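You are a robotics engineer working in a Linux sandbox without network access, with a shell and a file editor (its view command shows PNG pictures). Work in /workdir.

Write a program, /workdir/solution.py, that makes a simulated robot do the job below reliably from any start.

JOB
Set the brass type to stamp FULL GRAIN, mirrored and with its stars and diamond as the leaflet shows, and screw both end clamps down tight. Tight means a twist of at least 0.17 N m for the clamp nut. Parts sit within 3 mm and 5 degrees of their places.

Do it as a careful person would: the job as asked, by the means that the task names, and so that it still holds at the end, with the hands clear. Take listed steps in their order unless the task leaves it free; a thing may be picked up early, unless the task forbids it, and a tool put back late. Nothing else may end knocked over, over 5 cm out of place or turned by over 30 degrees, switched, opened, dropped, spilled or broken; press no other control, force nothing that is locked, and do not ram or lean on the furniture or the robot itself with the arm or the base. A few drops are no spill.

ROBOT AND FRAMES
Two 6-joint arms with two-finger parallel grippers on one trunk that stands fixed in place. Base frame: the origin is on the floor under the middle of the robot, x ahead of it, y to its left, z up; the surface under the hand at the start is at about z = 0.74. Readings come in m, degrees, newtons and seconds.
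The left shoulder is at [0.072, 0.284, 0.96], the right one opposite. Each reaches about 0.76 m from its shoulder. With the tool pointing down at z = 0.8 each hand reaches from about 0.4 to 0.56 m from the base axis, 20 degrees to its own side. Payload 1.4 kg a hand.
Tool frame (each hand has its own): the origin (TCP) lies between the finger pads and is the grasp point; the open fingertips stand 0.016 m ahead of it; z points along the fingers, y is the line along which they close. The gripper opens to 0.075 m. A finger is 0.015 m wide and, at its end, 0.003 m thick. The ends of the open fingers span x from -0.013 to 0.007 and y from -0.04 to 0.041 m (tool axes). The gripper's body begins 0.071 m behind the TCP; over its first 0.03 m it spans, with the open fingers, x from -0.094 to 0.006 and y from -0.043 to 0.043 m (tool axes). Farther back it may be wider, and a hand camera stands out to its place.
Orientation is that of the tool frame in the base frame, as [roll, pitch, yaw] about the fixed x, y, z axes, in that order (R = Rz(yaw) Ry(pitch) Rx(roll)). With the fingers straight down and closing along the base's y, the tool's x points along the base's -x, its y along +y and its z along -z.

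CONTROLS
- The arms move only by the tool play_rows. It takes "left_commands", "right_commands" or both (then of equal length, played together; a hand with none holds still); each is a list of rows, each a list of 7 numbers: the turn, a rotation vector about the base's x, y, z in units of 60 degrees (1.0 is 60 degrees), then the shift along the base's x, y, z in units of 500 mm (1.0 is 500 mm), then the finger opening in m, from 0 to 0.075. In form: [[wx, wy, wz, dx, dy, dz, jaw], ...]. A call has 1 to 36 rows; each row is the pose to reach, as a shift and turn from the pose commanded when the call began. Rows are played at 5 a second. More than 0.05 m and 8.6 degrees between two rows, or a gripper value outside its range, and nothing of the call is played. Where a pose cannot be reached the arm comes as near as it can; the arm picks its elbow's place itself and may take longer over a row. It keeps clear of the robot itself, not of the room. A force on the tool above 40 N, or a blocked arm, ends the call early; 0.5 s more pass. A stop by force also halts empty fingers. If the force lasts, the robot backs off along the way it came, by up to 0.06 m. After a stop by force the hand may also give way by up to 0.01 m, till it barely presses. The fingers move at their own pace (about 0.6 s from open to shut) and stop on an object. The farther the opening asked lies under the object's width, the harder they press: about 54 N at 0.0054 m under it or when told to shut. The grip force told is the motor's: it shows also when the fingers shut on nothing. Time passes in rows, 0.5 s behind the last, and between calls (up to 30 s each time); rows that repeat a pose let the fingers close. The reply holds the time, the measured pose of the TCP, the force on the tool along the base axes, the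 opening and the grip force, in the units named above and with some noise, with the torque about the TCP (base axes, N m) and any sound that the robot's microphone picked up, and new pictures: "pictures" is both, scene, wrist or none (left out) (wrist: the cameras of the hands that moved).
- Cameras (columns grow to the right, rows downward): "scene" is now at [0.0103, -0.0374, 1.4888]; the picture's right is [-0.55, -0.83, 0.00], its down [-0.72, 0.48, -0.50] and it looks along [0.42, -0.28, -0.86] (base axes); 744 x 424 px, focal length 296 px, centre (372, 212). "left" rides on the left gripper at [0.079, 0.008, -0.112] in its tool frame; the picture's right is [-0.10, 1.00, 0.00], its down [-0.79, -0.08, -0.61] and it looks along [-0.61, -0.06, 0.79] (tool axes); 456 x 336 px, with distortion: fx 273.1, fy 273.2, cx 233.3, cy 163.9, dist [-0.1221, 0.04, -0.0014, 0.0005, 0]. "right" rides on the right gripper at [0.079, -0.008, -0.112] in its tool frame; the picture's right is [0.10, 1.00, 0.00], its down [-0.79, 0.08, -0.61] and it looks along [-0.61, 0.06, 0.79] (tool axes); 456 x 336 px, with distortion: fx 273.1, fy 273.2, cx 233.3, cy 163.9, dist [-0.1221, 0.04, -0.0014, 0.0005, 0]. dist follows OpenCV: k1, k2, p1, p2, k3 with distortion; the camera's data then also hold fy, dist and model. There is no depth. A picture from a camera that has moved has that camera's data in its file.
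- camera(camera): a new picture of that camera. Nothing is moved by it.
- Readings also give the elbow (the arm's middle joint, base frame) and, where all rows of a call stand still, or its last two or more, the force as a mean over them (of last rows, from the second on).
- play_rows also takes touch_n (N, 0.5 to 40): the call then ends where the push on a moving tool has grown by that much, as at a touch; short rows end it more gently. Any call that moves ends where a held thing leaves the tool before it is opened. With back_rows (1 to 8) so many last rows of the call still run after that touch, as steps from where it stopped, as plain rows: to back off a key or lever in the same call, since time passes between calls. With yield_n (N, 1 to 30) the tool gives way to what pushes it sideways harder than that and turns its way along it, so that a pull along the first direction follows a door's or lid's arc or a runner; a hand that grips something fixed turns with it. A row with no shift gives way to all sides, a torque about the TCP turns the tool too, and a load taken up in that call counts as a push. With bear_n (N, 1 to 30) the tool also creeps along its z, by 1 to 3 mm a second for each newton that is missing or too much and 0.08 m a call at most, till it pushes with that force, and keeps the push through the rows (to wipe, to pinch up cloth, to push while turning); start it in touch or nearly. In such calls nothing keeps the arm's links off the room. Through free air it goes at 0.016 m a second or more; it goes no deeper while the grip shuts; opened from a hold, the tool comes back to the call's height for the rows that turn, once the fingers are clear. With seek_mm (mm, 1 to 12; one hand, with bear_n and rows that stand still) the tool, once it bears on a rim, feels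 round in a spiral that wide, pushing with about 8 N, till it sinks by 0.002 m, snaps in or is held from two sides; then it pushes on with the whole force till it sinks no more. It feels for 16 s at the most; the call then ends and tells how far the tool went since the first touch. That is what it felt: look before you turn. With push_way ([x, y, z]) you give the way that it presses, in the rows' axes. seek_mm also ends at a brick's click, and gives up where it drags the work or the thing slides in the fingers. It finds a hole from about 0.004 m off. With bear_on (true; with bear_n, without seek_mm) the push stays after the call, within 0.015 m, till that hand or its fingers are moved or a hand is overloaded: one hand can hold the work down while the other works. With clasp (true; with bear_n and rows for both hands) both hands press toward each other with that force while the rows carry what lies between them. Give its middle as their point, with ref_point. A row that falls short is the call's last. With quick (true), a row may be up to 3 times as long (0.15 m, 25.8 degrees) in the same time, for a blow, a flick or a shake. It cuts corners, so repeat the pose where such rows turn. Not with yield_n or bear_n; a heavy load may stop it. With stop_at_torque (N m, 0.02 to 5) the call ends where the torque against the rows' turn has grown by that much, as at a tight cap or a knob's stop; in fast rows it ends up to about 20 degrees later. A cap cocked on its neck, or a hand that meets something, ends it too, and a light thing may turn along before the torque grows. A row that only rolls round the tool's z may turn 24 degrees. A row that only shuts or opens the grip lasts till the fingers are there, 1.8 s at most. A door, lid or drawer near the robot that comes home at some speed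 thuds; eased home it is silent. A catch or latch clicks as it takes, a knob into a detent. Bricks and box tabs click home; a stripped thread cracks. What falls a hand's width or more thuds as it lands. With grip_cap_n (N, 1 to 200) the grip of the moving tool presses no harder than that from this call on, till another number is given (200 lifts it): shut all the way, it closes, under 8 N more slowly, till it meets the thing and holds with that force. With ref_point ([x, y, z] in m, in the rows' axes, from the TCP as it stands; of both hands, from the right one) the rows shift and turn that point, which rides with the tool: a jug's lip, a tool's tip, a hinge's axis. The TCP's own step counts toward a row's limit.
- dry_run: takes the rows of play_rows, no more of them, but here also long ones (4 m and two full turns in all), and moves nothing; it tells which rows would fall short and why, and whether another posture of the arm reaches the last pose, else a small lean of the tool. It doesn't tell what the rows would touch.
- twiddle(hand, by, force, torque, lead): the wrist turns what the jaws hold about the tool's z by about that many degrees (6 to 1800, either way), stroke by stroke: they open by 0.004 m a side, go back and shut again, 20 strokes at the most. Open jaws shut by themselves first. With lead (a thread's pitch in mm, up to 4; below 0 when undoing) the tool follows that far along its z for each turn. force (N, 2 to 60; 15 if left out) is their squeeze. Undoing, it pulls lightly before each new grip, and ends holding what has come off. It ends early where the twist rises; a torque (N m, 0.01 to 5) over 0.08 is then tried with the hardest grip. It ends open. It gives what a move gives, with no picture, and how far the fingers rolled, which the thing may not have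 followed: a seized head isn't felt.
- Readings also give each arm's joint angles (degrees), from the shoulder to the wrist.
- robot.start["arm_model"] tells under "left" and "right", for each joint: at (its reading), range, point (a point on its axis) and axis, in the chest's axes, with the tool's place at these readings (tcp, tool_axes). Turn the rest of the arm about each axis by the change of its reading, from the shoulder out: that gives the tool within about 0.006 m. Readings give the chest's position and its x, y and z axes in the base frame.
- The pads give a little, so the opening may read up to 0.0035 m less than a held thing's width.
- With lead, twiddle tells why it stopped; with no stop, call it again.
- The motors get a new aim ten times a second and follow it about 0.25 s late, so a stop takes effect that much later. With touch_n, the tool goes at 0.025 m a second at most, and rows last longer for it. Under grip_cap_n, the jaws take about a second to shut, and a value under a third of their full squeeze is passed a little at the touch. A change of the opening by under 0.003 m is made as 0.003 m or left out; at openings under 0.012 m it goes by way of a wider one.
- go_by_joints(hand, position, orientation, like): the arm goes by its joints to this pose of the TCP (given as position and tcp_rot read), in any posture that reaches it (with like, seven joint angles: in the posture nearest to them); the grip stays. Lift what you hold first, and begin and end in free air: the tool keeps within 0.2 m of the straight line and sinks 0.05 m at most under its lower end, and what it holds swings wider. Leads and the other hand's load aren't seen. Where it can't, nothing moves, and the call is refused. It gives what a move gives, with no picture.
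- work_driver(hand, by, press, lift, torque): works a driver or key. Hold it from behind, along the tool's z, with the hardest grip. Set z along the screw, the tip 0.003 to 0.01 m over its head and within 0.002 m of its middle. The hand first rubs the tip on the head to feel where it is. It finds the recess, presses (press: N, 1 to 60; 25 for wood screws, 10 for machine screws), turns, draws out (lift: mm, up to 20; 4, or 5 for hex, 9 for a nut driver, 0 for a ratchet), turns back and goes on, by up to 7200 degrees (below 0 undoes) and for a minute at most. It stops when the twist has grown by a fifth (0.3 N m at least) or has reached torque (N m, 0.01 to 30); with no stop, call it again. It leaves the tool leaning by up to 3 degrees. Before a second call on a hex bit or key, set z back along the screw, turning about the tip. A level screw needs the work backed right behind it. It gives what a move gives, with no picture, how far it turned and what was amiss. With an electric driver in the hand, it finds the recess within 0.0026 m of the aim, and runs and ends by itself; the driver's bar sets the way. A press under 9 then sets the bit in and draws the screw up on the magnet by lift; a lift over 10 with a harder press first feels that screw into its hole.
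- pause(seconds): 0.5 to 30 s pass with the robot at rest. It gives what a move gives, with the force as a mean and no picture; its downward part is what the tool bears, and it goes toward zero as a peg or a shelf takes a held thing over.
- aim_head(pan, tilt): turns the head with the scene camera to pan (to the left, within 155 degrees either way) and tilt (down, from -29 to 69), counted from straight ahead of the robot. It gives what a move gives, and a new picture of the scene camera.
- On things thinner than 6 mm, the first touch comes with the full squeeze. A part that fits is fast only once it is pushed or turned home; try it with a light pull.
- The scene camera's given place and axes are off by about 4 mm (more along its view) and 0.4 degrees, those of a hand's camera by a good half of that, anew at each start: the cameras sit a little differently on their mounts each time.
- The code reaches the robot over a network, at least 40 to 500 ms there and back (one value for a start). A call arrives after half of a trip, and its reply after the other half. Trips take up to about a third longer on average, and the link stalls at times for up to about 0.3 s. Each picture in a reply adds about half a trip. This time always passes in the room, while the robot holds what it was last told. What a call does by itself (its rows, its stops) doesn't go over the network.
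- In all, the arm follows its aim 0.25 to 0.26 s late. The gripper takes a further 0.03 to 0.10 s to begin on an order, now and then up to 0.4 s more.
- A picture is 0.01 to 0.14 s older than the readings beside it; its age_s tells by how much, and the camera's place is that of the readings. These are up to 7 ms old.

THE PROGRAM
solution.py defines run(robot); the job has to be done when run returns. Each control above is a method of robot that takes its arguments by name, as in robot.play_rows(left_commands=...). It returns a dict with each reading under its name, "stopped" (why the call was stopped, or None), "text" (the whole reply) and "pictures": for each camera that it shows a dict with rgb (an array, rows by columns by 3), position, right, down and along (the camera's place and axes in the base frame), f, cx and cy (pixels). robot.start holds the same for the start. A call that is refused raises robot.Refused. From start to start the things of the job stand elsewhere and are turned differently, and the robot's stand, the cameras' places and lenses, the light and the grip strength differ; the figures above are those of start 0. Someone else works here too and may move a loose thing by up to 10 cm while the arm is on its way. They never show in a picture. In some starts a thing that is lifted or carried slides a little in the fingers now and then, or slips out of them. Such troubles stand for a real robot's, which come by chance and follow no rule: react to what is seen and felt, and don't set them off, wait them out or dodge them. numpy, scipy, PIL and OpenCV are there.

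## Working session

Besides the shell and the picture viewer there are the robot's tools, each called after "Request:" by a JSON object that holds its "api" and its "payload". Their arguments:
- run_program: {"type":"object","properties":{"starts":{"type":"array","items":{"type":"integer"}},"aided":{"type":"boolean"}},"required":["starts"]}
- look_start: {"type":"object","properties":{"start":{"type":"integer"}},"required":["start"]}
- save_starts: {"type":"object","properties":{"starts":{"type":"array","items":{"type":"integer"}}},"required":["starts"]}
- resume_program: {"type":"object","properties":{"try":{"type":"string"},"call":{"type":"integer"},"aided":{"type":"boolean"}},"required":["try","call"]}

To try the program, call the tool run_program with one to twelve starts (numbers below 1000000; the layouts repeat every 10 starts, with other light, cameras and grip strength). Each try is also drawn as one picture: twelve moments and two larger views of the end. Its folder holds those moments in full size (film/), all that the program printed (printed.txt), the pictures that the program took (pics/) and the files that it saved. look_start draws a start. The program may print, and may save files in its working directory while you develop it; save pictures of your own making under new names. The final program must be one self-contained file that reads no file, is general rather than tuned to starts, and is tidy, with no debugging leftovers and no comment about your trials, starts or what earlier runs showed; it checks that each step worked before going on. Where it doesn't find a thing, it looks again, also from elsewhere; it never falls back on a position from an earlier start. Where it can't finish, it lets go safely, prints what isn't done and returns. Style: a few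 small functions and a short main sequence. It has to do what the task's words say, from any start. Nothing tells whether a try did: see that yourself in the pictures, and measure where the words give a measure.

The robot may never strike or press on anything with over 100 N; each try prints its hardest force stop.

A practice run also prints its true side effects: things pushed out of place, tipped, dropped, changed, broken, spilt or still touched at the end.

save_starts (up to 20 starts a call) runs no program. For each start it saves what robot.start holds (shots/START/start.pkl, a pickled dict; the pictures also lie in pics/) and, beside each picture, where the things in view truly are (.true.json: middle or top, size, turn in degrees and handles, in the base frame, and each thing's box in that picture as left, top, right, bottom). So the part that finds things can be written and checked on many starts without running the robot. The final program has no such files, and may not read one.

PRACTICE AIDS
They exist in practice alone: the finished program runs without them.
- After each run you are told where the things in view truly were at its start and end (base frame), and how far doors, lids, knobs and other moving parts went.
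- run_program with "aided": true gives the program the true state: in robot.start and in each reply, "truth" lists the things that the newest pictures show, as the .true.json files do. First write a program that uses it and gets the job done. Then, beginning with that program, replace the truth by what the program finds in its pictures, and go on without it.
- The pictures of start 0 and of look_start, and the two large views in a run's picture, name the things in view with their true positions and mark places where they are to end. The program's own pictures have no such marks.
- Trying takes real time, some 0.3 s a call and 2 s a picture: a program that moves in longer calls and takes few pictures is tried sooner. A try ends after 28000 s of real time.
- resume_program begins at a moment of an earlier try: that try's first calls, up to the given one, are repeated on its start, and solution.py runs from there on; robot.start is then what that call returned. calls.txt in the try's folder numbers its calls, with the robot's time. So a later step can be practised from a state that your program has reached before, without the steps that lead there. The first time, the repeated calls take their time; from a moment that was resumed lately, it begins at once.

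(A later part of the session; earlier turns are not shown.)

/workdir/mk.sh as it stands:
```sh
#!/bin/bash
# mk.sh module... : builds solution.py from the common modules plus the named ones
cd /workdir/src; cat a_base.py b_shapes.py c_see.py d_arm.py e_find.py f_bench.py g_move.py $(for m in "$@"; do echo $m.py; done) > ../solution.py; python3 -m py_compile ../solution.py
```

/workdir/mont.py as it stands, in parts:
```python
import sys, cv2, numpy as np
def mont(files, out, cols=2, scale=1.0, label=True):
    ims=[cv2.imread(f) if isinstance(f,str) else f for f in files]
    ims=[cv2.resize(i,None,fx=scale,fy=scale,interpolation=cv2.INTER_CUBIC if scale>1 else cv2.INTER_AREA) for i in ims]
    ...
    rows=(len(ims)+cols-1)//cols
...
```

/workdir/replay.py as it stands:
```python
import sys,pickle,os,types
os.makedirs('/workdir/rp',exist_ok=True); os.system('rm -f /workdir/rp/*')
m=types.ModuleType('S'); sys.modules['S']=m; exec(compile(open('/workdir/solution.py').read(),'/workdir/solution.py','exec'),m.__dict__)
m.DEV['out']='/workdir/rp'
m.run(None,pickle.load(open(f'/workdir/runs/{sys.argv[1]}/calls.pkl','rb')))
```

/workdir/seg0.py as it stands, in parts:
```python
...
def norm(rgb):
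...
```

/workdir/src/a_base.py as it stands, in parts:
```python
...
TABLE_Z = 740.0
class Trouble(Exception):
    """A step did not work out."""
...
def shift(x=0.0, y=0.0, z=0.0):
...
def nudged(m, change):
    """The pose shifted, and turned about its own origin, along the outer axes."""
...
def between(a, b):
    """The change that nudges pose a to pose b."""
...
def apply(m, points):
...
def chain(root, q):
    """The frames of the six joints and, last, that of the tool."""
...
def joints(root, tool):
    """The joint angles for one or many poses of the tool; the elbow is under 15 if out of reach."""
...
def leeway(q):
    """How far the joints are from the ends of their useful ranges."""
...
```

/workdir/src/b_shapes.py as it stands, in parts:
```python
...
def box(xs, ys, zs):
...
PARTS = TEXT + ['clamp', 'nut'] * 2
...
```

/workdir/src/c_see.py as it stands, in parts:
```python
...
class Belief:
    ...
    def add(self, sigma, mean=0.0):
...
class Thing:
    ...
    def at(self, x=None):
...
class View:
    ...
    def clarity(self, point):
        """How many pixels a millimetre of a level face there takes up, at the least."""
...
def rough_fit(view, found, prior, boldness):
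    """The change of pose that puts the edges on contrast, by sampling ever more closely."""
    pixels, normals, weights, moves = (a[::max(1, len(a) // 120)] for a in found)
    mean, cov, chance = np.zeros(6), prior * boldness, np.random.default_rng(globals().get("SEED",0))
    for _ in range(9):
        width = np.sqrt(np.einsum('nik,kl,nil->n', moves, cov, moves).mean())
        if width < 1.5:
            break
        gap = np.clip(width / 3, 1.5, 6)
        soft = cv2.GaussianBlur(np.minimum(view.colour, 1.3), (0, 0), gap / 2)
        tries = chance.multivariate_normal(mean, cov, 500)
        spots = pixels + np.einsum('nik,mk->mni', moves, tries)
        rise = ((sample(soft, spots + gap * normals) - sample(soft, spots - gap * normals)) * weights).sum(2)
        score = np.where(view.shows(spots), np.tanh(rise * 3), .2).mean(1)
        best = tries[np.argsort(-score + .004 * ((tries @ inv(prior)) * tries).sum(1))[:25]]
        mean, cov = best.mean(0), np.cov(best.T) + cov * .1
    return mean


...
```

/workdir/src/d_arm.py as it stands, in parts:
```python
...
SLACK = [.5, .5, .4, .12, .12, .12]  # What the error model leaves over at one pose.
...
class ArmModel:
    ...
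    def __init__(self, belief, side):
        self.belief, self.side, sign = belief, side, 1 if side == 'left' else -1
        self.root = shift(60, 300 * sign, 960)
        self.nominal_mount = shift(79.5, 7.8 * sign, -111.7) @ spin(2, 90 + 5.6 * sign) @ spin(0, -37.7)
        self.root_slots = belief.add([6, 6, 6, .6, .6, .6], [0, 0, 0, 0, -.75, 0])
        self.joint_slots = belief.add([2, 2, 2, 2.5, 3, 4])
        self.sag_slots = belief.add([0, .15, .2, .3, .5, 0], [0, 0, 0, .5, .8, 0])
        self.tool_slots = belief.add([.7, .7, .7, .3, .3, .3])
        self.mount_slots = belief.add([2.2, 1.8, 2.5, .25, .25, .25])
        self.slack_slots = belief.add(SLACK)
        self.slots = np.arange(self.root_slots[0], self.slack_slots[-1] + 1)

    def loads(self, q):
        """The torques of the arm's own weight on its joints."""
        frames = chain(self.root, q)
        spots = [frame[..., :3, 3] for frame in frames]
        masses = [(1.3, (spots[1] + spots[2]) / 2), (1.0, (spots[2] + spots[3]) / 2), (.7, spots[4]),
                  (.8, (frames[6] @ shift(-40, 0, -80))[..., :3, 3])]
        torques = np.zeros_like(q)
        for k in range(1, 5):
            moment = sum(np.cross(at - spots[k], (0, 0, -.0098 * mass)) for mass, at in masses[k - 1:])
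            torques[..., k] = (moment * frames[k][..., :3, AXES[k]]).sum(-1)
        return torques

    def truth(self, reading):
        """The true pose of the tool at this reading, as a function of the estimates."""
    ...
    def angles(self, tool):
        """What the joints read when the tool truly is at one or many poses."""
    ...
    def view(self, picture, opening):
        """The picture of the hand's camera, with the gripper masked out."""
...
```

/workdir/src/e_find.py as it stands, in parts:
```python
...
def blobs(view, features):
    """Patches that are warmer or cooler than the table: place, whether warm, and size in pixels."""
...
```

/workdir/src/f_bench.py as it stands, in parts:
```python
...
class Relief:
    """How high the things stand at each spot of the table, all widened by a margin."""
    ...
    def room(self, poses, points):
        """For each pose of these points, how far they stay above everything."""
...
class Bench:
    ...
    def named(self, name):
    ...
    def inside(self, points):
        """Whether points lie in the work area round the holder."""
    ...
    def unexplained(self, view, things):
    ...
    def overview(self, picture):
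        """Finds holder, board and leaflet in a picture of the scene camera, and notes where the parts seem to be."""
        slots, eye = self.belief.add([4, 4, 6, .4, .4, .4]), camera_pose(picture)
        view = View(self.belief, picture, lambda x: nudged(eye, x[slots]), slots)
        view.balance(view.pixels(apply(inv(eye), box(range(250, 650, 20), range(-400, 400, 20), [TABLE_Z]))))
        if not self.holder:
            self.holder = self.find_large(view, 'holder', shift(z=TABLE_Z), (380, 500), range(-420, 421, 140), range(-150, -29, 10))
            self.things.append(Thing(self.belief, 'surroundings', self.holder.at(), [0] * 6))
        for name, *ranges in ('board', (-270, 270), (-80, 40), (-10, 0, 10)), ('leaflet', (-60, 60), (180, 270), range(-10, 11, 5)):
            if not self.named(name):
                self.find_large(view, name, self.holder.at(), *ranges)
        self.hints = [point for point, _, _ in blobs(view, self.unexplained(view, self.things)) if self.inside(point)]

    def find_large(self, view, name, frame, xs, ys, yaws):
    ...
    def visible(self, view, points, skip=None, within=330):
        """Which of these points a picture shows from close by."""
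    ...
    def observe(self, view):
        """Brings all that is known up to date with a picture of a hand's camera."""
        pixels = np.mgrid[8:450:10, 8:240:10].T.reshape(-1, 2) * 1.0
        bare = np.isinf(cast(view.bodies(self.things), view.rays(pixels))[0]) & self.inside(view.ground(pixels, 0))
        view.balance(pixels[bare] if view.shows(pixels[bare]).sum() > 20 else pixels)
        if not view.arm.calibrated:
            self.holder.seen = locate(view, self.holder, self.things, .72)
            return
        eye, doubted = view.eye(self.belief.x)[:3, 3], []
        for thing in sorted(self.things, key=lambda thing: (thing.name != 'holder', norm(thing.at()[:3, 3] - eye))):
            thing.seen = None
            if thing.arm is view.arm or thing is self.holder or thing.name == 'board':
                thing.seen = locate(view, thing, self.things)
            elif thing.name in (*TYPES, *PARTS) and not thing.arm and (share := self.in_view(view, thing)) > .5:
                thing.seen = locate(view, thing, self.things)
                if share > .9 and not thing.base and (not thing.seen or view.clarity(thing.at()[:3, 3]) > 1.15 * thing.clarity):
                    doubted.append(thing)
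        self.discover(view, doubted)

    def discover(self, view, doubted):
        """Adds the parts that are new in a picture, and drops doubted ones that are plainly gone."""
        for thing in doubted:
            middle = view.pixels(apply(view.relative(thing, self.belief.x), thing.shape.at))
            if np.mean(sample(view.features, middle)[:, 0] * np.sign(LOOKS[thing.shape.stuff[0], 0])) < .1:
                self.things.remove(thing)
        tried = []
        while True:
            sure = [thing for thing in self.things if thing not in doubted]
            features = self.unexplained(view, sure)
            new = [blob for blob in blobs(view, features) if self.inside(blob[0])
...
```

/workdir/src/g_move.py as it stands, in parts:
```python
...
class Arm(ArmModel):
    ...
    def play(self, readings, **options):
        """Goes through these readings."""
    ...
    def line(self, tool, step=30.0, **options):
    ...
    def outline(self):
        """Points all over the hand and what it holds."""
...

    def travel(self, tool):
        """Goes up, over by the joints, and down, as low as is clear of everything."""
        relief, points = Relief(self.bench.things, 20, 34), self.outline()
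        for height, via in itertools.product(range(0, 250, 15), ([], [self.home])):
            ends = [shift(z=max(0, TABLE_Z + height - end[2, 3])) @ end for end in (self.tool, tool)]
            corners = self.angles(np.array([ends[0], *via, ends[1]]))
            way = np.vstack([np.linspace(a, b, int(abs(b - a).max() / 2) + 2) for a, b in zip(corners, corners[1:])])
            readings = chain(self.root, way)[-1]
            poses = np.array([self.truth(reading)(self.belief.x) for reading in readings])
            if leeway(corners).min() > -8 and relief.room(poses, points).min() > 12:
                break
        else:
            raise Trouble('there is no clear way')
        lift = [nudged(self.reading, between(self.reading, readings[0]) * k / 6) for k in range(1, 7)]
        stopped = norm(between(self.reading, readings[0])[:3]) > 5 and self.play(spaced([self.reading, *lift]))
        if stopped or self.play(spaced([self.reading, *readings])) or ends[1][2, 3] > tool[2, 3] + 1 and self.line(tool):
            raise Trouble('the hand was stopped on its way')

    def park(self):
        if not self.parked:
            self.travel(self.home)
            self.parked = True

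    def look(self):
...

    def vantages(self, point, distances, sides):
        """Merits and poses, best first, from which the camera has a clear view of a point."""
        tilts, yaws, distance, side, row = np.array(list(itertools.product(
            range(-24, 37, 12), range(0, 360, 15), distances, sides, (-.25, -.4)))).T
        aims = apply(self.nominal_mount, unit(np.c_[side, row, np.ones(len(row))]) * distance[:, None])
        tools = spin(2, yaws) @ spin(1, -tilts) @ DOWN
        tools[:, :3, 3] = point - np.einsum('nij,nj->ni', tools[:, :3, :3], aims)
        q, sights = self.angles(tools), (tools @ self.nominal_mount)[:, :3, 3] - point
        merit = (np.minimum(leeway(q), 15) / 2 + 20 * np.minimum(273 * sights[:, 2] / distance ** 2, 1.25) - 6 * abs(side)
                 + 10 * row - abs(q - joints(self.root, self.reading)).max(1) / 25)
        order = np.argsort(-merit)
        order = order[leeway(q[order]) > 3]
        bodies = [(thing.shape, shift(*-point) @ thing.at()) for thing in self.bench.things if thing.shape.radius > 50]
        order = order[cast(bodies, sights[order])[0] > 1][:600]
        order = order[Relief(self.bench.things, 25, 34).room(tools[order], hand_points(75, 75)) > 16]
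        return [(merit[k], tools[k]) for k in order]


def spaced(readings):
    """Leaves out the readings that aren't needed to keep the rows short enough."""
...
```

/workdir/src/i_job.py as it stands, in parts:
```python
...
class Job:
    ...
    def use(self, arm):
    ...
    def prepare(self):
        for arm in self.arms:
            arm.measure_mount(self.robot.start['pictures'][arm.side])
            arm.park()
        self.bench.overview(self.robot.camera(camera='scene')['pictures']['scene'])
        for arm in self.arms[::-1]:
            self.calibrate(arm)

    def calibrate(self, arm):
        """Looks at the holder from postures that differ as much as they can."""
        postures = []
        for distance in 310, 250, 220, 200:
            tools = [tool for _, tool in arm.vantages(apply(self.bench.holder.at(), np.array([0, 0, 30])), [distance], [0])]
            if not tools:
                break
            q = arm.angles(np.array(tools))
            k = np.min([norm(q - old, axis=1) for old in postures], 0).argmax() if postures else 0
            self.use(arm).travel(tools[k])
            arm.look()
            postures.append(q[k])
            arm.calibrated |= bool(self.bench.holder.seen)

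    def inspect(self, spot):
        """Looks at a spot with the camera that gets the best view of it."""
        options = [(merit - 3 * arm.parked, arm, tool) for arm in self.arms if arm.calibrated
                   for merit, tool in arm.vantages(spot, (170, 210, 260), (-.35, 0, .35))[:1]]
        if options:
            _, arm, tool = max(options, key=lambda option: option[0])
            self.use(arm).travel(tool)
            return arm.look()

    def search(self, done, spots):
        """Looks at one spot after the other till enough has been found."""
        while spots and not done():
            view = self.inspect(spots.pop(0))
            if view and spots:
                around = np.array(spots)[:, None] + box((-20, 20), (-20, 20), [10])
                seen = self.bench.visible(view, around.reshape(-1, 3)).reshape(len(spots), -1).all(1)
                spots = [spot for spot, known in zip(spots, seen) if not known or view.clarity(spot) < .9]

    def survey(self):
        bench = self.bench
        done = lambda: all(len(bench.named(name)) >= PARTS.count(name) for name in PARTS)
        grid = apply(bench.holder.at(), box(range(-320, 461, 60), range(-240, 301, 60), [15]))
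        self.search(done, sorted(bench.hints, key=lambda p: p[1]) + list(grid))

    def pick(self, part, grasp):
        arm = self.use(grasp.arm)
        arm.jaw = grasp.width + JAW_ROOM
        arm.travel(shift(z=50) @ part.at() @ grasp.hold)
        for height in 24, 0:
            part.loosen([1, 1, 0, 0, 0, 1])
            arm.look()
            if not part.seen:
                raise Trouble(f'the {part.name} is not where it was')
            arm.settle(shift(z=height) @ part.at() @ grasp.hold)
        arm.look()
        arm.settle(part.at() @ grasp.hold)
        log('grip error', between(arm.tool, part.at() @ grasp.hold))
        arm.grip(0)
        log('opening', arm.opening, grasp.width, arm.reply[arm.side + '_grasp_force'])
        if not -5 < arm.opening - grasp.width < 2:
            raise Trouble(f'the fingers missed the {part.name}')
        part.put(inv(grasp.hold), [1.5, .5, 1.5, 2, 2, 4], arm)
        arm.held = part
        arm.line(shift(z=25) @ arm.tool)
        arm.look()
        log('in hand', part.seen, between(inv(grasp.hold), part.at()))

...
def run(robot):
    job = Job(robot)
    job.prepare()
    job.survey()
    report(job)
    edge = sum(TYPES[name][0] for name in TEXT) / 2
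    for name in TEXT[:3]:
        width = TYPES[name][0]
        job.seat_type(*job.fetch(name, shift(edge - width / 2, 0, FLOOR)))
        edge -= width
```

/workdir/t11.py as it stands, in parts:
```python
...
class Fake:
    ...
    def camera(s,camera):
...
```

```bash
cd /workdir && sed -i 's/globals().get("SEED",0)/0/' src/c_see.py && python3 - <<'EOF'
p='src/i_job.py'; s=open(p).read()
old=s[s.index('    def calibrate'):s.index('    def inspect')]
new='''    def calibrate(self, arm):
        """Looks at the whole holder from postures that differ as much as they can, till three looks agree."""
        holder, postures, agreed = self.bench.holder, [], 0
        for distance in 310, 270, 240, 330, 290, 250, 310, 270, 240:
            tools = np.array([tool for _, tool in arm.vantages(apply(holder.at(), holder.shape.middle), [distance], [0], (-.2, -.3))])
            if not len(tools):
                continue
            corners = apply(inv(tools @ arm.nominal_mount) @ holder.at(), holder.shape.at[::10])
            side, row = abs(corners[..., 0]) / corners[..., 2], corners[..., 1] / corners[..., 2]
            framed = ((side < .75) & (row > -.52) & (row < np.where(side < .2, .2, -.05))).mean(1)
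            q = arm.angles(tools)
            k = np.argmax(300 * framed + np.min([norm(q - old, axis=1) for old in postures] + [100 - np.arange(len(q))], 0))
            postures.append(q[k])
            self.use(arm).travel(tools[k])
            arm.look()
            agreed = agreed + 1 if holder.seen else 0
            if agreed == 3:
                arm.calibrated = True
                return
            if not agreed:
                arm.forget()

'''
s=s.replace(old,new)
s=s.replace("(170, 210, 260), (-.35, 0, .35))[:1]","(170, 210, 260), (-.35, 0, .35), (-.25, -.4))[:1]")
open(p,'w').write(s)
p='src/g_move.py'; s=open(p).read()
s=s.replace("def vantages(self, point, distances, sides):","def vantages(self, point, distances, sides, rows):").replace("distances, sides, (-.25, -.4)))).T","distances, sides, rows))).T")
open(p,'w').write(s)
p='src/d_arm.py'; s=open(p).read()
old=s[s.index("        self.root_slots = "):s.index("    def loads")]
new='''        self.root_slots = belief.add([6, 6, 6, .6, .6, .6], [0, 0, 0, 0, -.75, 0])
        self.joint_slots = belief.add([2, 2, 2, 2.5, 3, 4])
        self.sag_slots = belief.add([0, .15, .2, .3, .5, 0], [0, 0, 0, .5, .8, 0])
        self.tool_slots = belief.add([.7, .7, .7, .3, .3, .3])
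        self.slack_slots = belief.add(SLACK)
        self.mount_slots = belief.add([2.2, 1.8, 2.5, .25, .25, .25])
        self.slots = np.arange(self.root_slots[0], self.mount_slots[-1] + 1)
        self.usual = belief.x[self.slots], np.sqrt(belief.cov[self.slots, self.slots])

    def forget(self):
        """Drops what has been learnt about the joints."""
        mean, sigma = self.usual
        self.belief.forget(self.slots[:-6], 0, sigma[:-6])
        self.belief.x[self.slots[:-6]] = mean[:-6]

'''
s=s.replace(old,new); open(p,'w').write(s)
EOF
./mk.sh h_plan i_job z_dev
```

```text
(no output)
```

Request:
{"api": "run_program", "payload": {"starts": [1], "aided": true}}

```text
start 1: the program ran to its end; ended at 5 s after 3 calls; force stops 0; side effects: none; picture: runs/015_start1/film.png
truly, at the start (base frame, m): star type middle [0.559, 0.121, 0.752], turned 118.0 degrees; letter f type middle [0.428, -0.053, 0.752], turned 165.0 degrees; letter u type middle [0.369, -0.027, 0.752], turned -67.0 degrees; letter l type middle [0.479, -0.405, 0.752], turned 83.0 degrees; letter l type middle [0.624, -0.21, 0.752], turned 116.0 degrees; diamond type middle [0.603, -0.175, 0.752], turned 95.0 degrees; letter g type middle [0.409, -0.403, 0.752], turned -113.0 degrees; letter r type middle [0.388, 0.117, 0.752], turned 91.0 degrees; letter a type middle [0.37, 0.048, 0.752], turned -52.0 degrees; letter i type middle [0.281, -0.154, 0.752], turned 62.0 degrees; letter n type middle [0.571, 0.009, 0.752], turned 63.0 degrees; star type middle [0.551, -0.079, 0.752], turned 126.0 degrees; end clamp middle [0.36, 0.261, 0.757], turned -14.0 degrees; end clamp middle [0.625, -0.045, 0.757], turned -169.0 degrees; clamp nut middle [0.448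, 0.222, 0.751], turned -60.0 degrees; clamp nut middle [0.626, -0.124, 0.751], turned -42.0 degrees
truly, at the end (base frame, m): star type middle [0.559, 0.121, 0.752], turned 118.0 degrees; letter f type middle [0.428, -0.053, 0.752], turned 165.0 degrees; letter u type middle [0.369, -0.027, 0.752], turned -67.0 degrees; letter l type middle [0.479, -0.405, 0.752], turned 83.0 degrees; letter l type middle [0.624, -0.21, 0.752], turned 116.0 degrees; diamond type middle [0.603, -0.175, 0.752], turned 95.0 degrees; letter g type middle [0.409, -0.403, 0.752], turned -113.0 degrees; letter r type middle [0.388, 0.117, 0.752], turned 91.0 degrees; letter a type middle [0.37, 0.048, 0.752], turned -52.0 degrees; letter i type middle [0.281, -0.154, 0.752], turned 62.0 degrees; letter n type middle [0.571, 0.009, 0.752], turned 63.0 degrees; star type middle [0.551, -0.079, 0.752], turned 126.0 degrees; end clamp middle [0.36, 0.261, 0.757], turned -14.0 degrees; end clamp middle [0.625, -0.045, 0.757], turned -169.0 degrees; clamp nut middle [0.448, 0.222, 0.751], turned -60.0 degrees; clamp nut middle [0.626, -0.124, 0.751], turned -42.0 degrees
e "solution.py", line 1186, in run
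    job.seat_type(*job.fetch(name, shift(edge - width / 2, 0, FLOOR)))
                   ~~~~~~~~~^^^^^^^^^^^^^^^^^^^^^^^^^^^^^^^^^^^^^^^^^
  File "solution.py", line 1168, in fetch
    part = [part for part in self.bench.named(name) if not part.base][0]
           ~~~~~~~~~~~~~~~~~~~~~~~~~~~~~~~~~~~~~~~~~~~~~~~~~~~~~~~~~~^^^
IndexError: list index out of range
```

```bash
cd /workdir && sed -i 's/arm.vantages(apply(holder.at(), holder.shape.middle), \[distance\]/arm.vantages((holder.at() @ shift(z=WALL_TOP))[:3, 3], [distance]/' src/i_job.py && ./mk.sh h_plan i_job z_dev && python3 replay.py 015_start1; tail -5 rp/out.txt | cut -c1-200
```

```text
end of replay
```

Request:
{"api": "run_program", "payload": {"starts": [1], "aided": true}}

```text
start 1: the program ran to its end; ended at 123 s after 66 calls; force stops 0; side effects: none; picture: runs/016_start1/film.png
truly, at the start (base frame, m): star type middle [0.559, 0.121, 0.752], turned 118.0 degrees; letter f type middle [0.428, -0.053, 0.752], turned 165.0 degrees; letter u type middle [0.369, -0.027, 0.752], turned -67.0 degrees; letter l type middle [0.479, -0.405, 0.752], turned 83.0 degrees; letter l type middle [0.624, -0.21, 0.752], turned 116.0 degrees; diamond type middle [0.603, -0.175, 0.752], turned 95.0 degrees; letter g type middle [0.409, -0.403, 0.752], turned -113.0 degrees; letter r type middle [0.388, 0.117, 0.752], turned 91.0 degrees; letter a type middle [0.37, 0.048, 0.752], turned -52.0 degrees; letter i type middle [0.281, -0.154, 0.752], turned 62.0 degrees; letter n type middle [0.571, 0.009, 0.752], turned 63.0 degrees; star type middle [0.551, -0.079, 0.752], turned 126.0 degrees; end clamp middle [0.36, 0.261, 0.757], turned -14.0 degrees; end clamp middle [0.625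, -0.045, 0.757], turned -169.0 degrees; clamp nut middle [0.448, 0.222, 0.751], turned -60.0 degrees; clamp nut middle [0.626, -0.124, 0.751], turned -42.0 degrees
truly, at the end (base frame, m): star type middle [0.559, 0.121, 0.752], turned 118.0 degrees; letter f type middle [0.428, -0.053, 0.752], turned 165.0 degrees; letter u type middle [0.369, -0.027, 0.752], turned -67.0 degrees; letter l type middle [0.479, -0.405, 0.752], turned 83.0 degrees; letter l type middle [0.624, -0.21, 0.752], turned 116.0 degrees; diamond type middle [0.603, -0.175, 0.752], turned 95.0 degrees; letter g type middle [0.409, -0.403, 0.752], turned -113.0 degrees; letter r type middle [0.388, 0.117, 0.752], turned 91.0 degrees; letter a type middle [0.37, 0.048, 0.752], turned -52.0 degrees; letter i type middle [0.281, -0.154, 0.752], turned 62.0 degrees; letter n type middle [0.571, 0.009, 0.752], turned 63.0 degrees; star type middle [0.551, -0.079, 0.752], turned 126.0 degrees; end clamp middle [0.36, 0.261, 0.757], turned -14.0 degrees; end clamp middle [0.625, -0.045, 0.757], turned -169.0 degrees; clamp nut middle [0.448, 0.222, 0.751], turned -60.0 degrees; clamp nut middle [0.626, -0.124, 0.751], turned -42.0 degrees
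st(grid))
    ~~~~~~~~~~~^^^^^^^^^^^^^^^^^^^^^^^^^^^^^^^^^^^^^^^^^^^^^^^^^^^^^^^^^^^^
  File "solution.py", line 1076, in search
    view = self.inspect(spots.pop(0))
  File "solution.py", line 1070, in inspect
    self.use(arm).travel(tool)
    ~~~~~~~~~~~~~~~~~~~~^^^^^^
  File "solution.py", line 863, in travel
    raise Trouble('there is no clear way')
<run_path>.Trouble: there is no clear way
```

```bash
cd /workdir && cut -c1-250 runs/016_start1/out.txt | grep -v '^ ' | head -40
```

```text
[5] look left 0.2s holder
[7] look left 0.1s holder
[9] look left 0.1s holder
[12] look right 0.2s holder
[14] look right 0.1s holder
[16] look right 0.1s holder
[18] look right 0.8s board +L(-0.1,-1.3,1) +G(-0.1,-0.8,1)
[20] look right 1.0s board +L(-0.2,-1.9,0)
[22] look right 1.5s board L(0.3,-2.1,0) +diamond(0.8,-2.1,0) +nut(0.9,-1.6,-3)
[24] look right 1.0s holder board +I(-0.0,-1.7,-0)
[26] look right 1.9s holder board +star(1.3,-1.7,-1) +clamp(0.9,-1.6,0)
[28] look right 1.5s holder I(0.1,-1.8,0) +U(0.5,-1.4,-0) +A(1.4,-0.8,-1)
[30] look right 1.5s holder board star(1.3,-1.7,-0) +N(1.3,-0.8,0)
[32] look right 0.6s holder U(0.6,-1.6,-0) +A(1.4,-1.0,-1) -A
[34] look right 1.9s holder U(0.4,-1.6,-0) A(1.1,-1.0,-1) +R(0.6,-0.1,-0) +nut(1.7,0.5,1)
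[38] look left 1.1s holder +star(1.5,-0.2,1)
[40] look left 0.9s holder nut(1.4,0.2,1) star(1.4,-0.3,1) +clamp(-0.3,1.1,0)
[42] look left 0.1s clamp(0.3,1.1,0)
[44] look left 0.1s clamp(0.3,1.0,0)
[46] look left 0.1s 
[48] look left 0.1s 
[52] look left 0.1s 
[54] look left 0.1s 
[58] look left 0.1s clamp(0.3,0.9,0)
[60] look left 0.2s holder nut(1.4,0.3,0) star(1.7,-0.1,0)
[62] look left 0.1s 
[66] look left 1.0s 
[66] Traceback (most recent call last):
<run_path>.Trouble: there is no clear way
```

```bash
cd /workdir && python3 mont.py v/a.png 2 0.7 runs/016_start1/o00{24,26,28,30,32,34}.jpg
```

```text
(no output)
```

View /workdir/v/a.png

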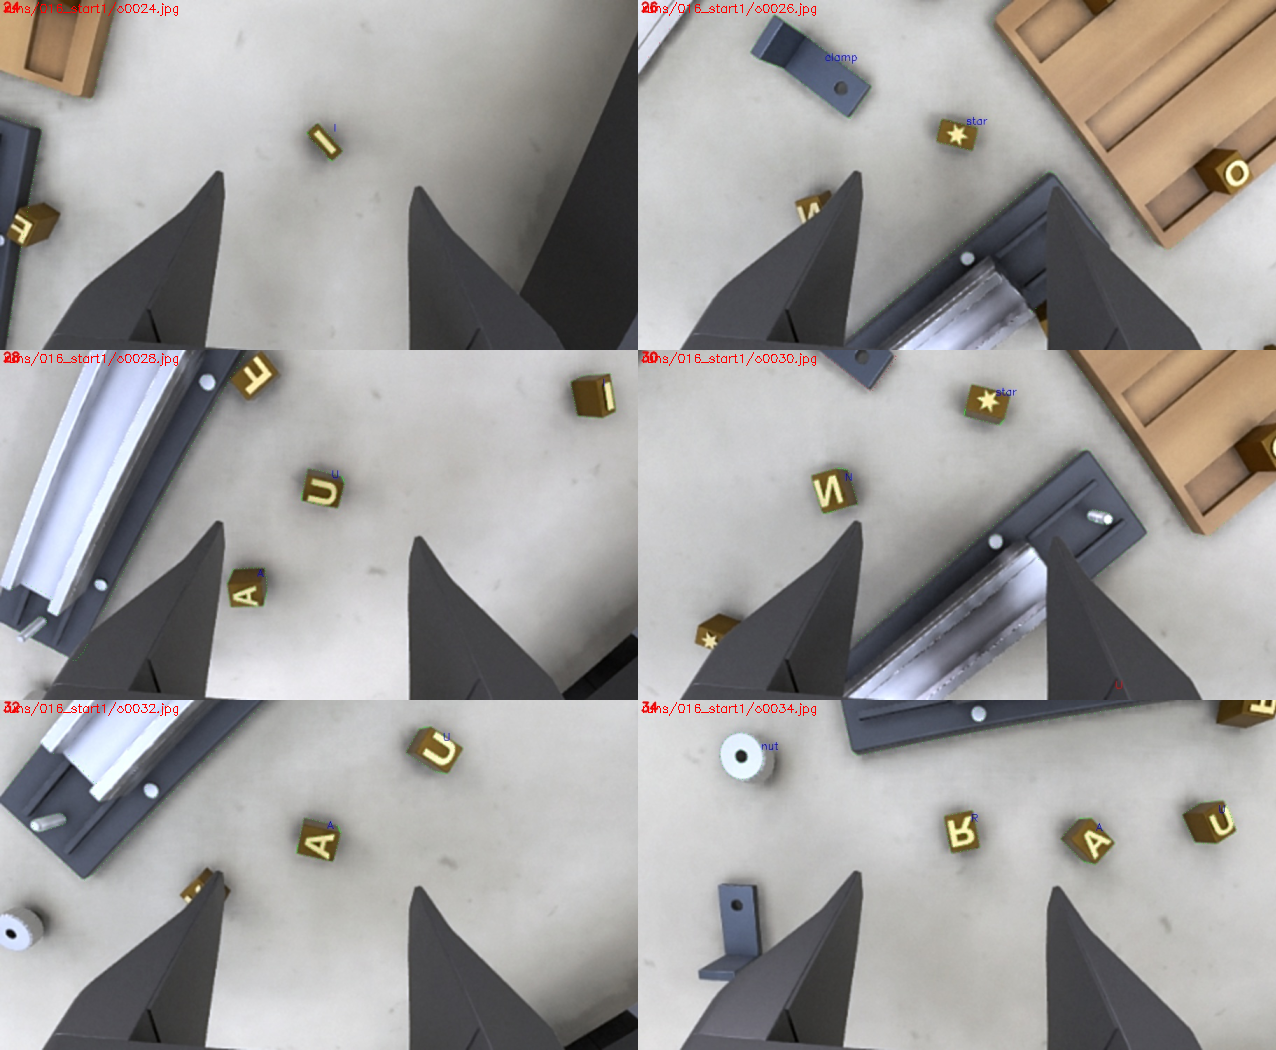

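```bash
cd /workdir && python3 - <<'EOF'
p='src/i_job.py'; s=open(p).read()
old=s[s.index('    def inspect'):s.index('    def pick')]
new='''    def inspect(self, spot):
        """Looks at a spot with the camera that gets the best view of it, if one can."""
        options = [(merit - 3 * arm.parked, arm, tool) for arm in self.arms if arm.calibrated
                   for merit, tool in arm.vantages(spot, (170, 210, 260), (-.35, 0, .35), (-.25, -.4))[:3]]
        for _, arm, tool in sorted(options, key=lambda option: -option[0]):
            if arm.route(tool) is not None:
                self.use(arm).travel(tool)
                return arm.look()

    def survey(self):
        for arm in self.arms:
            arm.park()
        self.bench.overview(self.robot.camera(camera='scene')['pictures']['scene'])

    def search(self, names):
        """Looks at patches that nothing explains, and then all over the table, till these parts are known."""
        bench, aimed = self.bench, []
        for more in self.survey, bench.doubt_everything, None:
            while any(len(bench.named(name)) < names.count(name) for name in names):
                fresh = [spot for spot in bench.hints if all(norm(spot - old) > 12 for old in aimed)]
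                if not fresh:
                    break
                aimed.append(fresh[0])
                self.inspect(fresh[0])
            else:
                return
            if more:
                more()
        raise Trouble('not all parts are to be found')

'''
s=s.replace(old,new)
s=s.replace('''            arm.park()
        self.bench.overview(self.robot.camera(camera='scene')['pictures']['scene'])
        for arm in self.arms[::-1]:''','''        self.survey()
        for arm in self.arms[::-1]:''')
s=s.replace("    job.survey()\n","    job.search(PARTS)\n")
open(p,'w').write(s)

p='src/g_move.py'; s=open(p).read()
old=s[s.index('    def travel'):s.index('    def park')]
new='''    def route(self, tool):
        """The readings along the lowest clear way, by the joints, from over the hand to over a pose; None if there is none."""
        relief, points = Relief(self.bench.things, 20, 34), self.outline()
        for height, via in itertools.product(range(0, 250, 15), ([], [self.home])):
            ends = [shift(z=max(0, TABLE_Z + height - end[2, 3])) @ end for end in (self.tool, tool)]
            corners = self.angles(np.array([ends[0], *via, ends[1]]))
            way = np.vstack([np.linspace(a, b, int(abs(b - a).max() / 2) + 2) for a, b in zip(corners, corners[1:])])
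            readings = chain(self.root, way)[-1]
            if leeway(corners).min() > -8 and all(relief.room(self.truth(one)(self.belief.x), points) > 12 for one in readings):
                return readings

    def travel(self, tool):
        """Goes up, over and down."""
        readings = self.route(tool)
        if readings is None:
            raise Trouble('there is no clear way')
        rise = between(self.reading, readings[0])
        lift = [nudged(self.reading, rise * k / 6) for k in range(7)]
        if (norm(rise[:3]) > 5 and self.play(spaced(lift)) or self.play(spaced([self.reading, *readings]))
                or norm(between(self.tool, tool)[:3]) > 5 and self.line(tool)):
            raise Trouble('the hand was stopped on its way')

'''
s=s.replace(old,new); open(p,'w').write(s)

p='src/f_bench.py'; s=open(p).read()
s=s.replace('''        self.hints = [point for point, _, _ in blobs(view, self.unexplained(view, self.things)) if self.inside(point)]
''','''        patches = [point for point, _, _ in blobs(view, self.unexplained(view, self.things)) if self.inside(point)]
        self.hints = sorted(patches, key=lambda point: point[1])

    def doubt_everything(self):
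        spots = box(range(-320, 461, 40), range(-240, 301, 40), [15])
        spots = apply(self.holder.at(), spots[np.argsort(norm(spots - (100, 0, 0), axis=1))])
        self.hints += list(spots[Relief(self.things, 0).room(np.eye(4), spots[:, None]) > 0])
''')
s=s.replace('''        self.discover(view, doubted)
''','''        self.discover(view, doubted)
        self.update_hints(view)

    def update_hints(self, view):
        """Drops the spots that a picture shows well, and adds the patches in it that nothing explains."""
        self.hints = [spot for spot in self.hints if view.clarity(spot) < .9
                      or not self.visible(view, spot + box((-18, 18), (-18, 18), [15])).all()]
        self.hints += [point for point, _, _ in blobs(view, self.unexplained(view, self.things))
                       if self.inside(point) and view.clarity(point) > .4]
        parts = [apply(thing.at(), thing.shape.middle) for thing in self.things if thing.name in PARTS and not thing.arm]
        self.hints = [spot for spot in self.hints if all(norm(spot - part) > 18 for part in parts)]
''')
open(p,'w').write(s)
EOF
./mk.sh h_plan i_job z_dev && python3 replay.py 016_start1; tail -5 rp/out.txt | cut -c1-200
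```

```text
[22] look right 2.2s board L(0.3,-2.1,0) +diamond(0.8,-2.1,0) +nut(0.9,-1.6,-3)
[24] look right 1.4s holder board +I(-0.0,-1.7,-0)
[26] look right 2.7s holder board +star(1.3,-1.7,-1) +clamp(0.9,-1.6,0)
[28] look right 2.1s holder I(0.1,-1.8,0) +U(0.5,-1.4,-0) +A(1.4,-0.8,-1)
[30] look right 2.3s holder board star(1.3,-1.7,-0) +N(1.3,-0.8,0)replay mismatch camera play_rows at 32
```

Request:
{"api": "run_program", "payload": {"starts": [1], "aided": true}}

```text
start 1: the program ran to its end; ended at 206 s after 136 calls; force stops 0; side effects: ty is still touched; picture: runs/017_start1/film.png
truly, at the start (base frame, m): star type middle [0.559, 0.121, 0.752], turned 118.0 degrees; letter f type middle [0.428, -0.053, 0.752], turned 165.0 degrees; letter u type middle [0.369, -0.027, 0.752], turned -67.0 degrees; letter l type middle [0.479, -0.405, 0.752], turned 83.0 degrees; letter l type middle [0.624, -0.21, 0.752], turned 116.0 degrees; diamond type middle [0.603, -0.175, 0.752], turned 95.0 degrees; letter g type middle [0.409, -0.403, 0.752], turned -113.0 degrees; letter r type middle [0.388, 0.117, 0.752], turned 91.0 degrees; letter a type middle [0.37, 0.048, 0.752], turned -52.0 degrees; letter i type middle [0.281, -0.154, 0.752], turned 62.0 degrees; letter n type middle [0.571, 0.009, 0.752], turned 63.0 degrees; star type middle [0.551, -0.079, 0.752], turned 126.0 degrees; end clamp middle [0.36, 0.261, 0.757], turned -14.0 degrees; end clamp middle [0.625, -0.045, 0.757], turned -169.0 degrees; clamp nut middle [0.448, 0.222, 0.751], turned -60.0 degrees; clamp nut middle [0.626, -0.124, 0.751], turned -42.0 degrees
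truly, at the end (base frame, m): star type middle [0.559, 0.121, 0.752], turned 118.0 degrees; letter f type middle [0.47, -0.027, 0.793], turned -91.0 degrees; letter u type middle [0.369, -0.027, 0.752], turned -67.0 degrees; letter l type middle [0.479, -0.405, 0.752], turned 83.0 degrees; letter g type middle [0.409, -0.403, 0.752], turned -113.0 degrees; letter r type middle [0.388, 0.117, 0.752], turned 91.0 degrees; letter a type middle [0.37, 0.048, 0.752], turned -52.0 degrees; letter i type middle [0.281, -0.154, 0.752], turned 62.0 degrees; letter n type middle [0.571, 0.009, 0.752], turned 63.0 degrees; star type middle [0.47, -0.044, 0.786], turned 92.0 degrees; end clamp middle [0.36, 0.261, 0.757], turned -14.0 degrees; end clamp middle [0.625, -0.045, 0.757], turned -169.0 degrees; clamp nut middle [0.448, 0.222, 0.751], turned -60.0 degrees; letter o type middle [0.438, -0.184, 0.761], turned -90.0 degrees; letter e type middle [0.562, -0.184, 0.761], turned -90.0 degrees; type board middle [0.5, -0.215, 0.746], turned -90.0 degrees
Traceback (most recent call last):
  File "solution.py", line 1275, in run
    try: _run(rec)
         ~~~~^^^^^
  File "solution.py", line 1211, in run
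    job.seat_type(*job.fetch(name, shift(edge - width / 2, 0, FLOOR)))
    ~~~~~~~~~~~~~^^^^^^^^^^^^^^^^^^^^^^^^^^^^^^^^^^^^^^^^^^^^^^^^^^^^^
  File "solution.py", line 1182, in seat_type
    raise Trouble('blocked')
<run_path>.Trouble: blocked
```

```bash
cd /workdir && awk '/PLAN/{p=1} p' runs/017_start1/out.txt | cut -c1-200 | head -90
```

```text
[42] PLAN star left merit 0.46 width 20 hold [  4.7   -0.    30.72  55.62  -0.   171.19] final
[45] look left 0.5s holder board L(-0.0,-1.7,0) diamond(0.3,-1.8,0) nut(0.2,-0.8,-5) star(1.4,-2.4,-1) clamp(1.6,-2.2,-0)
[50] look left 0.6s holder board L(0.1,-1.8,-0) diamond(0.3,-1.8,0) star(1.1,-2.2,-1) clamp(1.8,-2.3,-0)
[55] look left 0.5s holder L(0.1,-1.7,-0) diamond(0.4,-1.7,0) star(1.1,-1.9,-1) clamp(1.7,-2.3,-0) N(1.4,-1.0,-0)
[59] grip error [-2.43  0.67 -2.86  0.2   0.44 -0.13]
[60] opening 18.700000000000003 20 51.7
[62] look left 0.6s holder board L(0.1,-1.7,-0) diamond(0.4,-1.7,0) nut(0.1,-0.7,-4) star* clamp(1.9,-2.3,-0)
[62] in hand True [ 4.55 -0.16  0.24  0.61  2.17  0.36]
[65] look left 0.5s holder board diamond(0.5,-1.6,0) nut(0.2,-0.6,-4) star* U(0.3,-1.3,-0) F(0.6,-1.8,-0)
[67] look left 0.5s holder board diamond(0.5,-1.6,0) nut(0.2,-0.5,-4) star* U(0.4,-1.3,-0) F(0.6,-1.7,-1)
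[67] align [-1.67  0.36 13.39 -0.14  1.53 -0.53]
[69] look left 0.5s holder board diamond(0.6,-1.6,0) nut(0.2,-0.4,-4) star* U(0.4,-1.3,-0) F(0.6,-1.7,-1)
[69] align [-0.44  1.2  -1.34  0.52 -0.04  0.06]
[71] look left 0.5s holder board diamond(0.6,-1.6,0) nut(0.2,-0.4,-4) star* U(0.5,-1.3,-0) F(0.6,-1.7,-1)
[71] align [ 0.66  1.04 -0.13  0.15 -1.06 -0.11]
[73] look left 0.5s holder board diamond(0.5,-1.6,0) nut(0.2,-0.3,-4) star* U(0.5,-1.3,-0) F(0.5,-1.7,-1)
[73] align [ 0.48  1.62  0.51 -0.05 -0.98 -0.23]
[75] look left 0.4s holder board diamond(0.6,-1.6,0) nut(0.2,-0.3,-4) star* U(0.5,-1.3,0) F(0.5,-1.6,-1)
[75] align [-0.59  0.17 -0.45  0.04 -0.26 -0.02]
[76] down [-3.24 -1.09  2.39 -0.17 -0.04 -0.09] [0.1, 0.5, 1.5]
[77] look left 0.7s holder board diamond(0.6,-1.6,0) nut(0.2,-0.3,-4) I(0.1,-1.5,-0) star* U(0.5,-1.3,0) F(0.5,-1.7,-1)
[77] down [-3.85 -0.51  2.75 -0.21 -0.32 -0.1 ]
[79] look left 0.5s holder board diamond(0.6,-1.6,1) nut(0.2,-0.3,-4) I(0.0,-1.4,-0) star* U(0.5,-1.3,0) F(0.5,-1.7,-1)
[79] slid [ 0.67 -0.07  2.62 -0.33 -0.5   0.2 ] [-3.4, 3.7, 1.7]
[82] look left 0.5s holder board diamond(0.6,-1.5,1) nut(0.2,-0.2,-4) star(0.9,1.7,-3) U(0.4,-1.3,0) F(0.5,-1.6,-1)
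[82] placed True [-0.21 -0.01  0.1   0.34  0.05 -0.76]
[82] PLAN F left merit 0.93 width 20 hold [ 10.47  -0.    21.86  37.42  -0.   176.07] [  25.   -150.     -0.37    0.02    0.08 -134.83]
[85] look left 0.5s holder board N(1.2,-0.8,-0) F(0.7,-1.7,-0)
[89] look left 0.4s holder board U(0.5,-1.3,0) N(1.2,-0.7,-0) F(0.8,-1.8,-1)
[94] look left 1.5s holder board N(1.2,-0.7,-0) F(0.8,-1.8,-1) +U(0.5,-1.2,-1) -U
[94] grip error [ 0.15 -0.35  0.57 -0.03 -0.   -0.13]
[95] opening 19.0 20 51.9
[97] look left 0.4s holder board N(1.2,-0.8,-0) F* U(0.5,-1.3,-1)
[97] in hand True [-0.96 -0.27 -0.94  0.54  0.26  0.02]
[101] look left 0.3s holder I(-0.1,-1.6,-0) A(1.1,-0.9,-0) F*
[103]   STOPPED play_rows stopped in row 6 (left hand): the force on the tool changed by as much as was asked; the commanded pose now lies on the row's line, as far along as the tool got
[103] set down [ 1.24 -0.03  0.45 -0.05  0.05  0.05]
[106] look left 0.4s holder board I(-0.3,-1.7,-0) A(0.9,-0.9,-0) F(0.6,-0.5,0) U(0.3,-1.3,-1)
[106] PLAN F right merit 0.67 width 20 hold [ -2.31   0.    30.16  12.56  -0.   179.56] final
[110] look right 0.4s holder board I(-0.4,-1.7,-0) A(0.8,-0.9,-0) R(0.5,-0.3,0) F(0.6,-0.5,-0) U(0.2,-1.3,-1)
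[115] look right 0.3s holder I(-0.5,-1.7,-0) A(0.8,-0.9,-0) F(0.5,-0.6,-0) U(0.1,-1.3,-1)
[118] look right 0.4s holder I(-0.5,-1.7,-0) A(0.8,-0.9,-0) F(0.5,-0.6,0) U(0.1,-1.3,-1)
[122] grip error [-0.13  0.47  0.86 -0.03 -0.13 -0.01]
[123] opening 18.700000000000003 20 52.0
[125] look right 0.3s holder I(-0.5,-1.7,-1) A(0.8,-0.9,-0) F* U(0.1,-1.3,-1)
[125] in hand True [ 0.13 -0.15 -0.24  0.08  0.09 -0.38]
[128] look right 0.4s holder star?(0.6,1.6,-3) A(0.7,-0.9,-0) N(0.8,-0.8,-0) star(1.0,-0.4,1) F* U(0.1,-1.4,-1)
[130] look right 0.4s holder star(0.7,0.3,-2) A(0.7,-0.9,-0) N(0.8,-0.9,-0) star(1.0,-0.5,1) F* U(0.1,-1.4,-1)
[130] align [ 0.53 -0.64  6.67 -0.32 -0.42 -0.02]
[132] look right 0.4s holder star(0.7,0.1,-2) A(0.7,-0.9,-0) N(0.7,-0.9,-0) star(1.0,-0.5,1) F* U(0.1,-1.4,-1)
[132] align [-0.49 -0.96 -1.12 -0.17  0.16  0.2 ]
[134] look right 0.4s holder star(0.7,0.0,-2) A(0.7,-0.9,-0) N(0.6,-0.9,-0) star(1.0,-0.5,1) F* U(0.2,-1.4,-1)
[134] align [ 0.18 -0.06 -0.89 -0.2   0.14  0.14]
[135]   STOPPED play_rows stopped in row 6 (right hand): the force on the tool changed by as much as was asked; the commanded pose now lies on the row's line, as far along as the tool got
[135] down [-2.91 -0.58  7.66 -0.49 -0.07  0.07] [2.2, 1.2, -1.4]
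[136] look right 0.5s holder star(0.7,-0.0,-2) A(0.7,-0.9,-0) N(0.6,-1.0,-0) star(0.9,-0.5,1) F* U(0.2,-1.4,-1)
[136] down [-2.83 -0.8   7.55 -0.52 -0.1   0.07]
[136] Traceback (most recent call last):
  File "solution.py", line 1275, in run
    try: _run(rec)
         ~~~~^^^^^
  File "solution.py", line 1211, in run
    job.seat_type(*job.fetch(name, shift(edge - width / 2, 0, FLOOR)))
    ~~~~~~~~~~~~~^^^^^^^^^^^^^^^^^^^^^^^^^^^^^^^^^^^^^^^^^^^^^^^^^^^^^
  File "solution.py", line 1182, in seat_type
    raise Trouble('blocked')
<run_path>.Trouble: blocked
```

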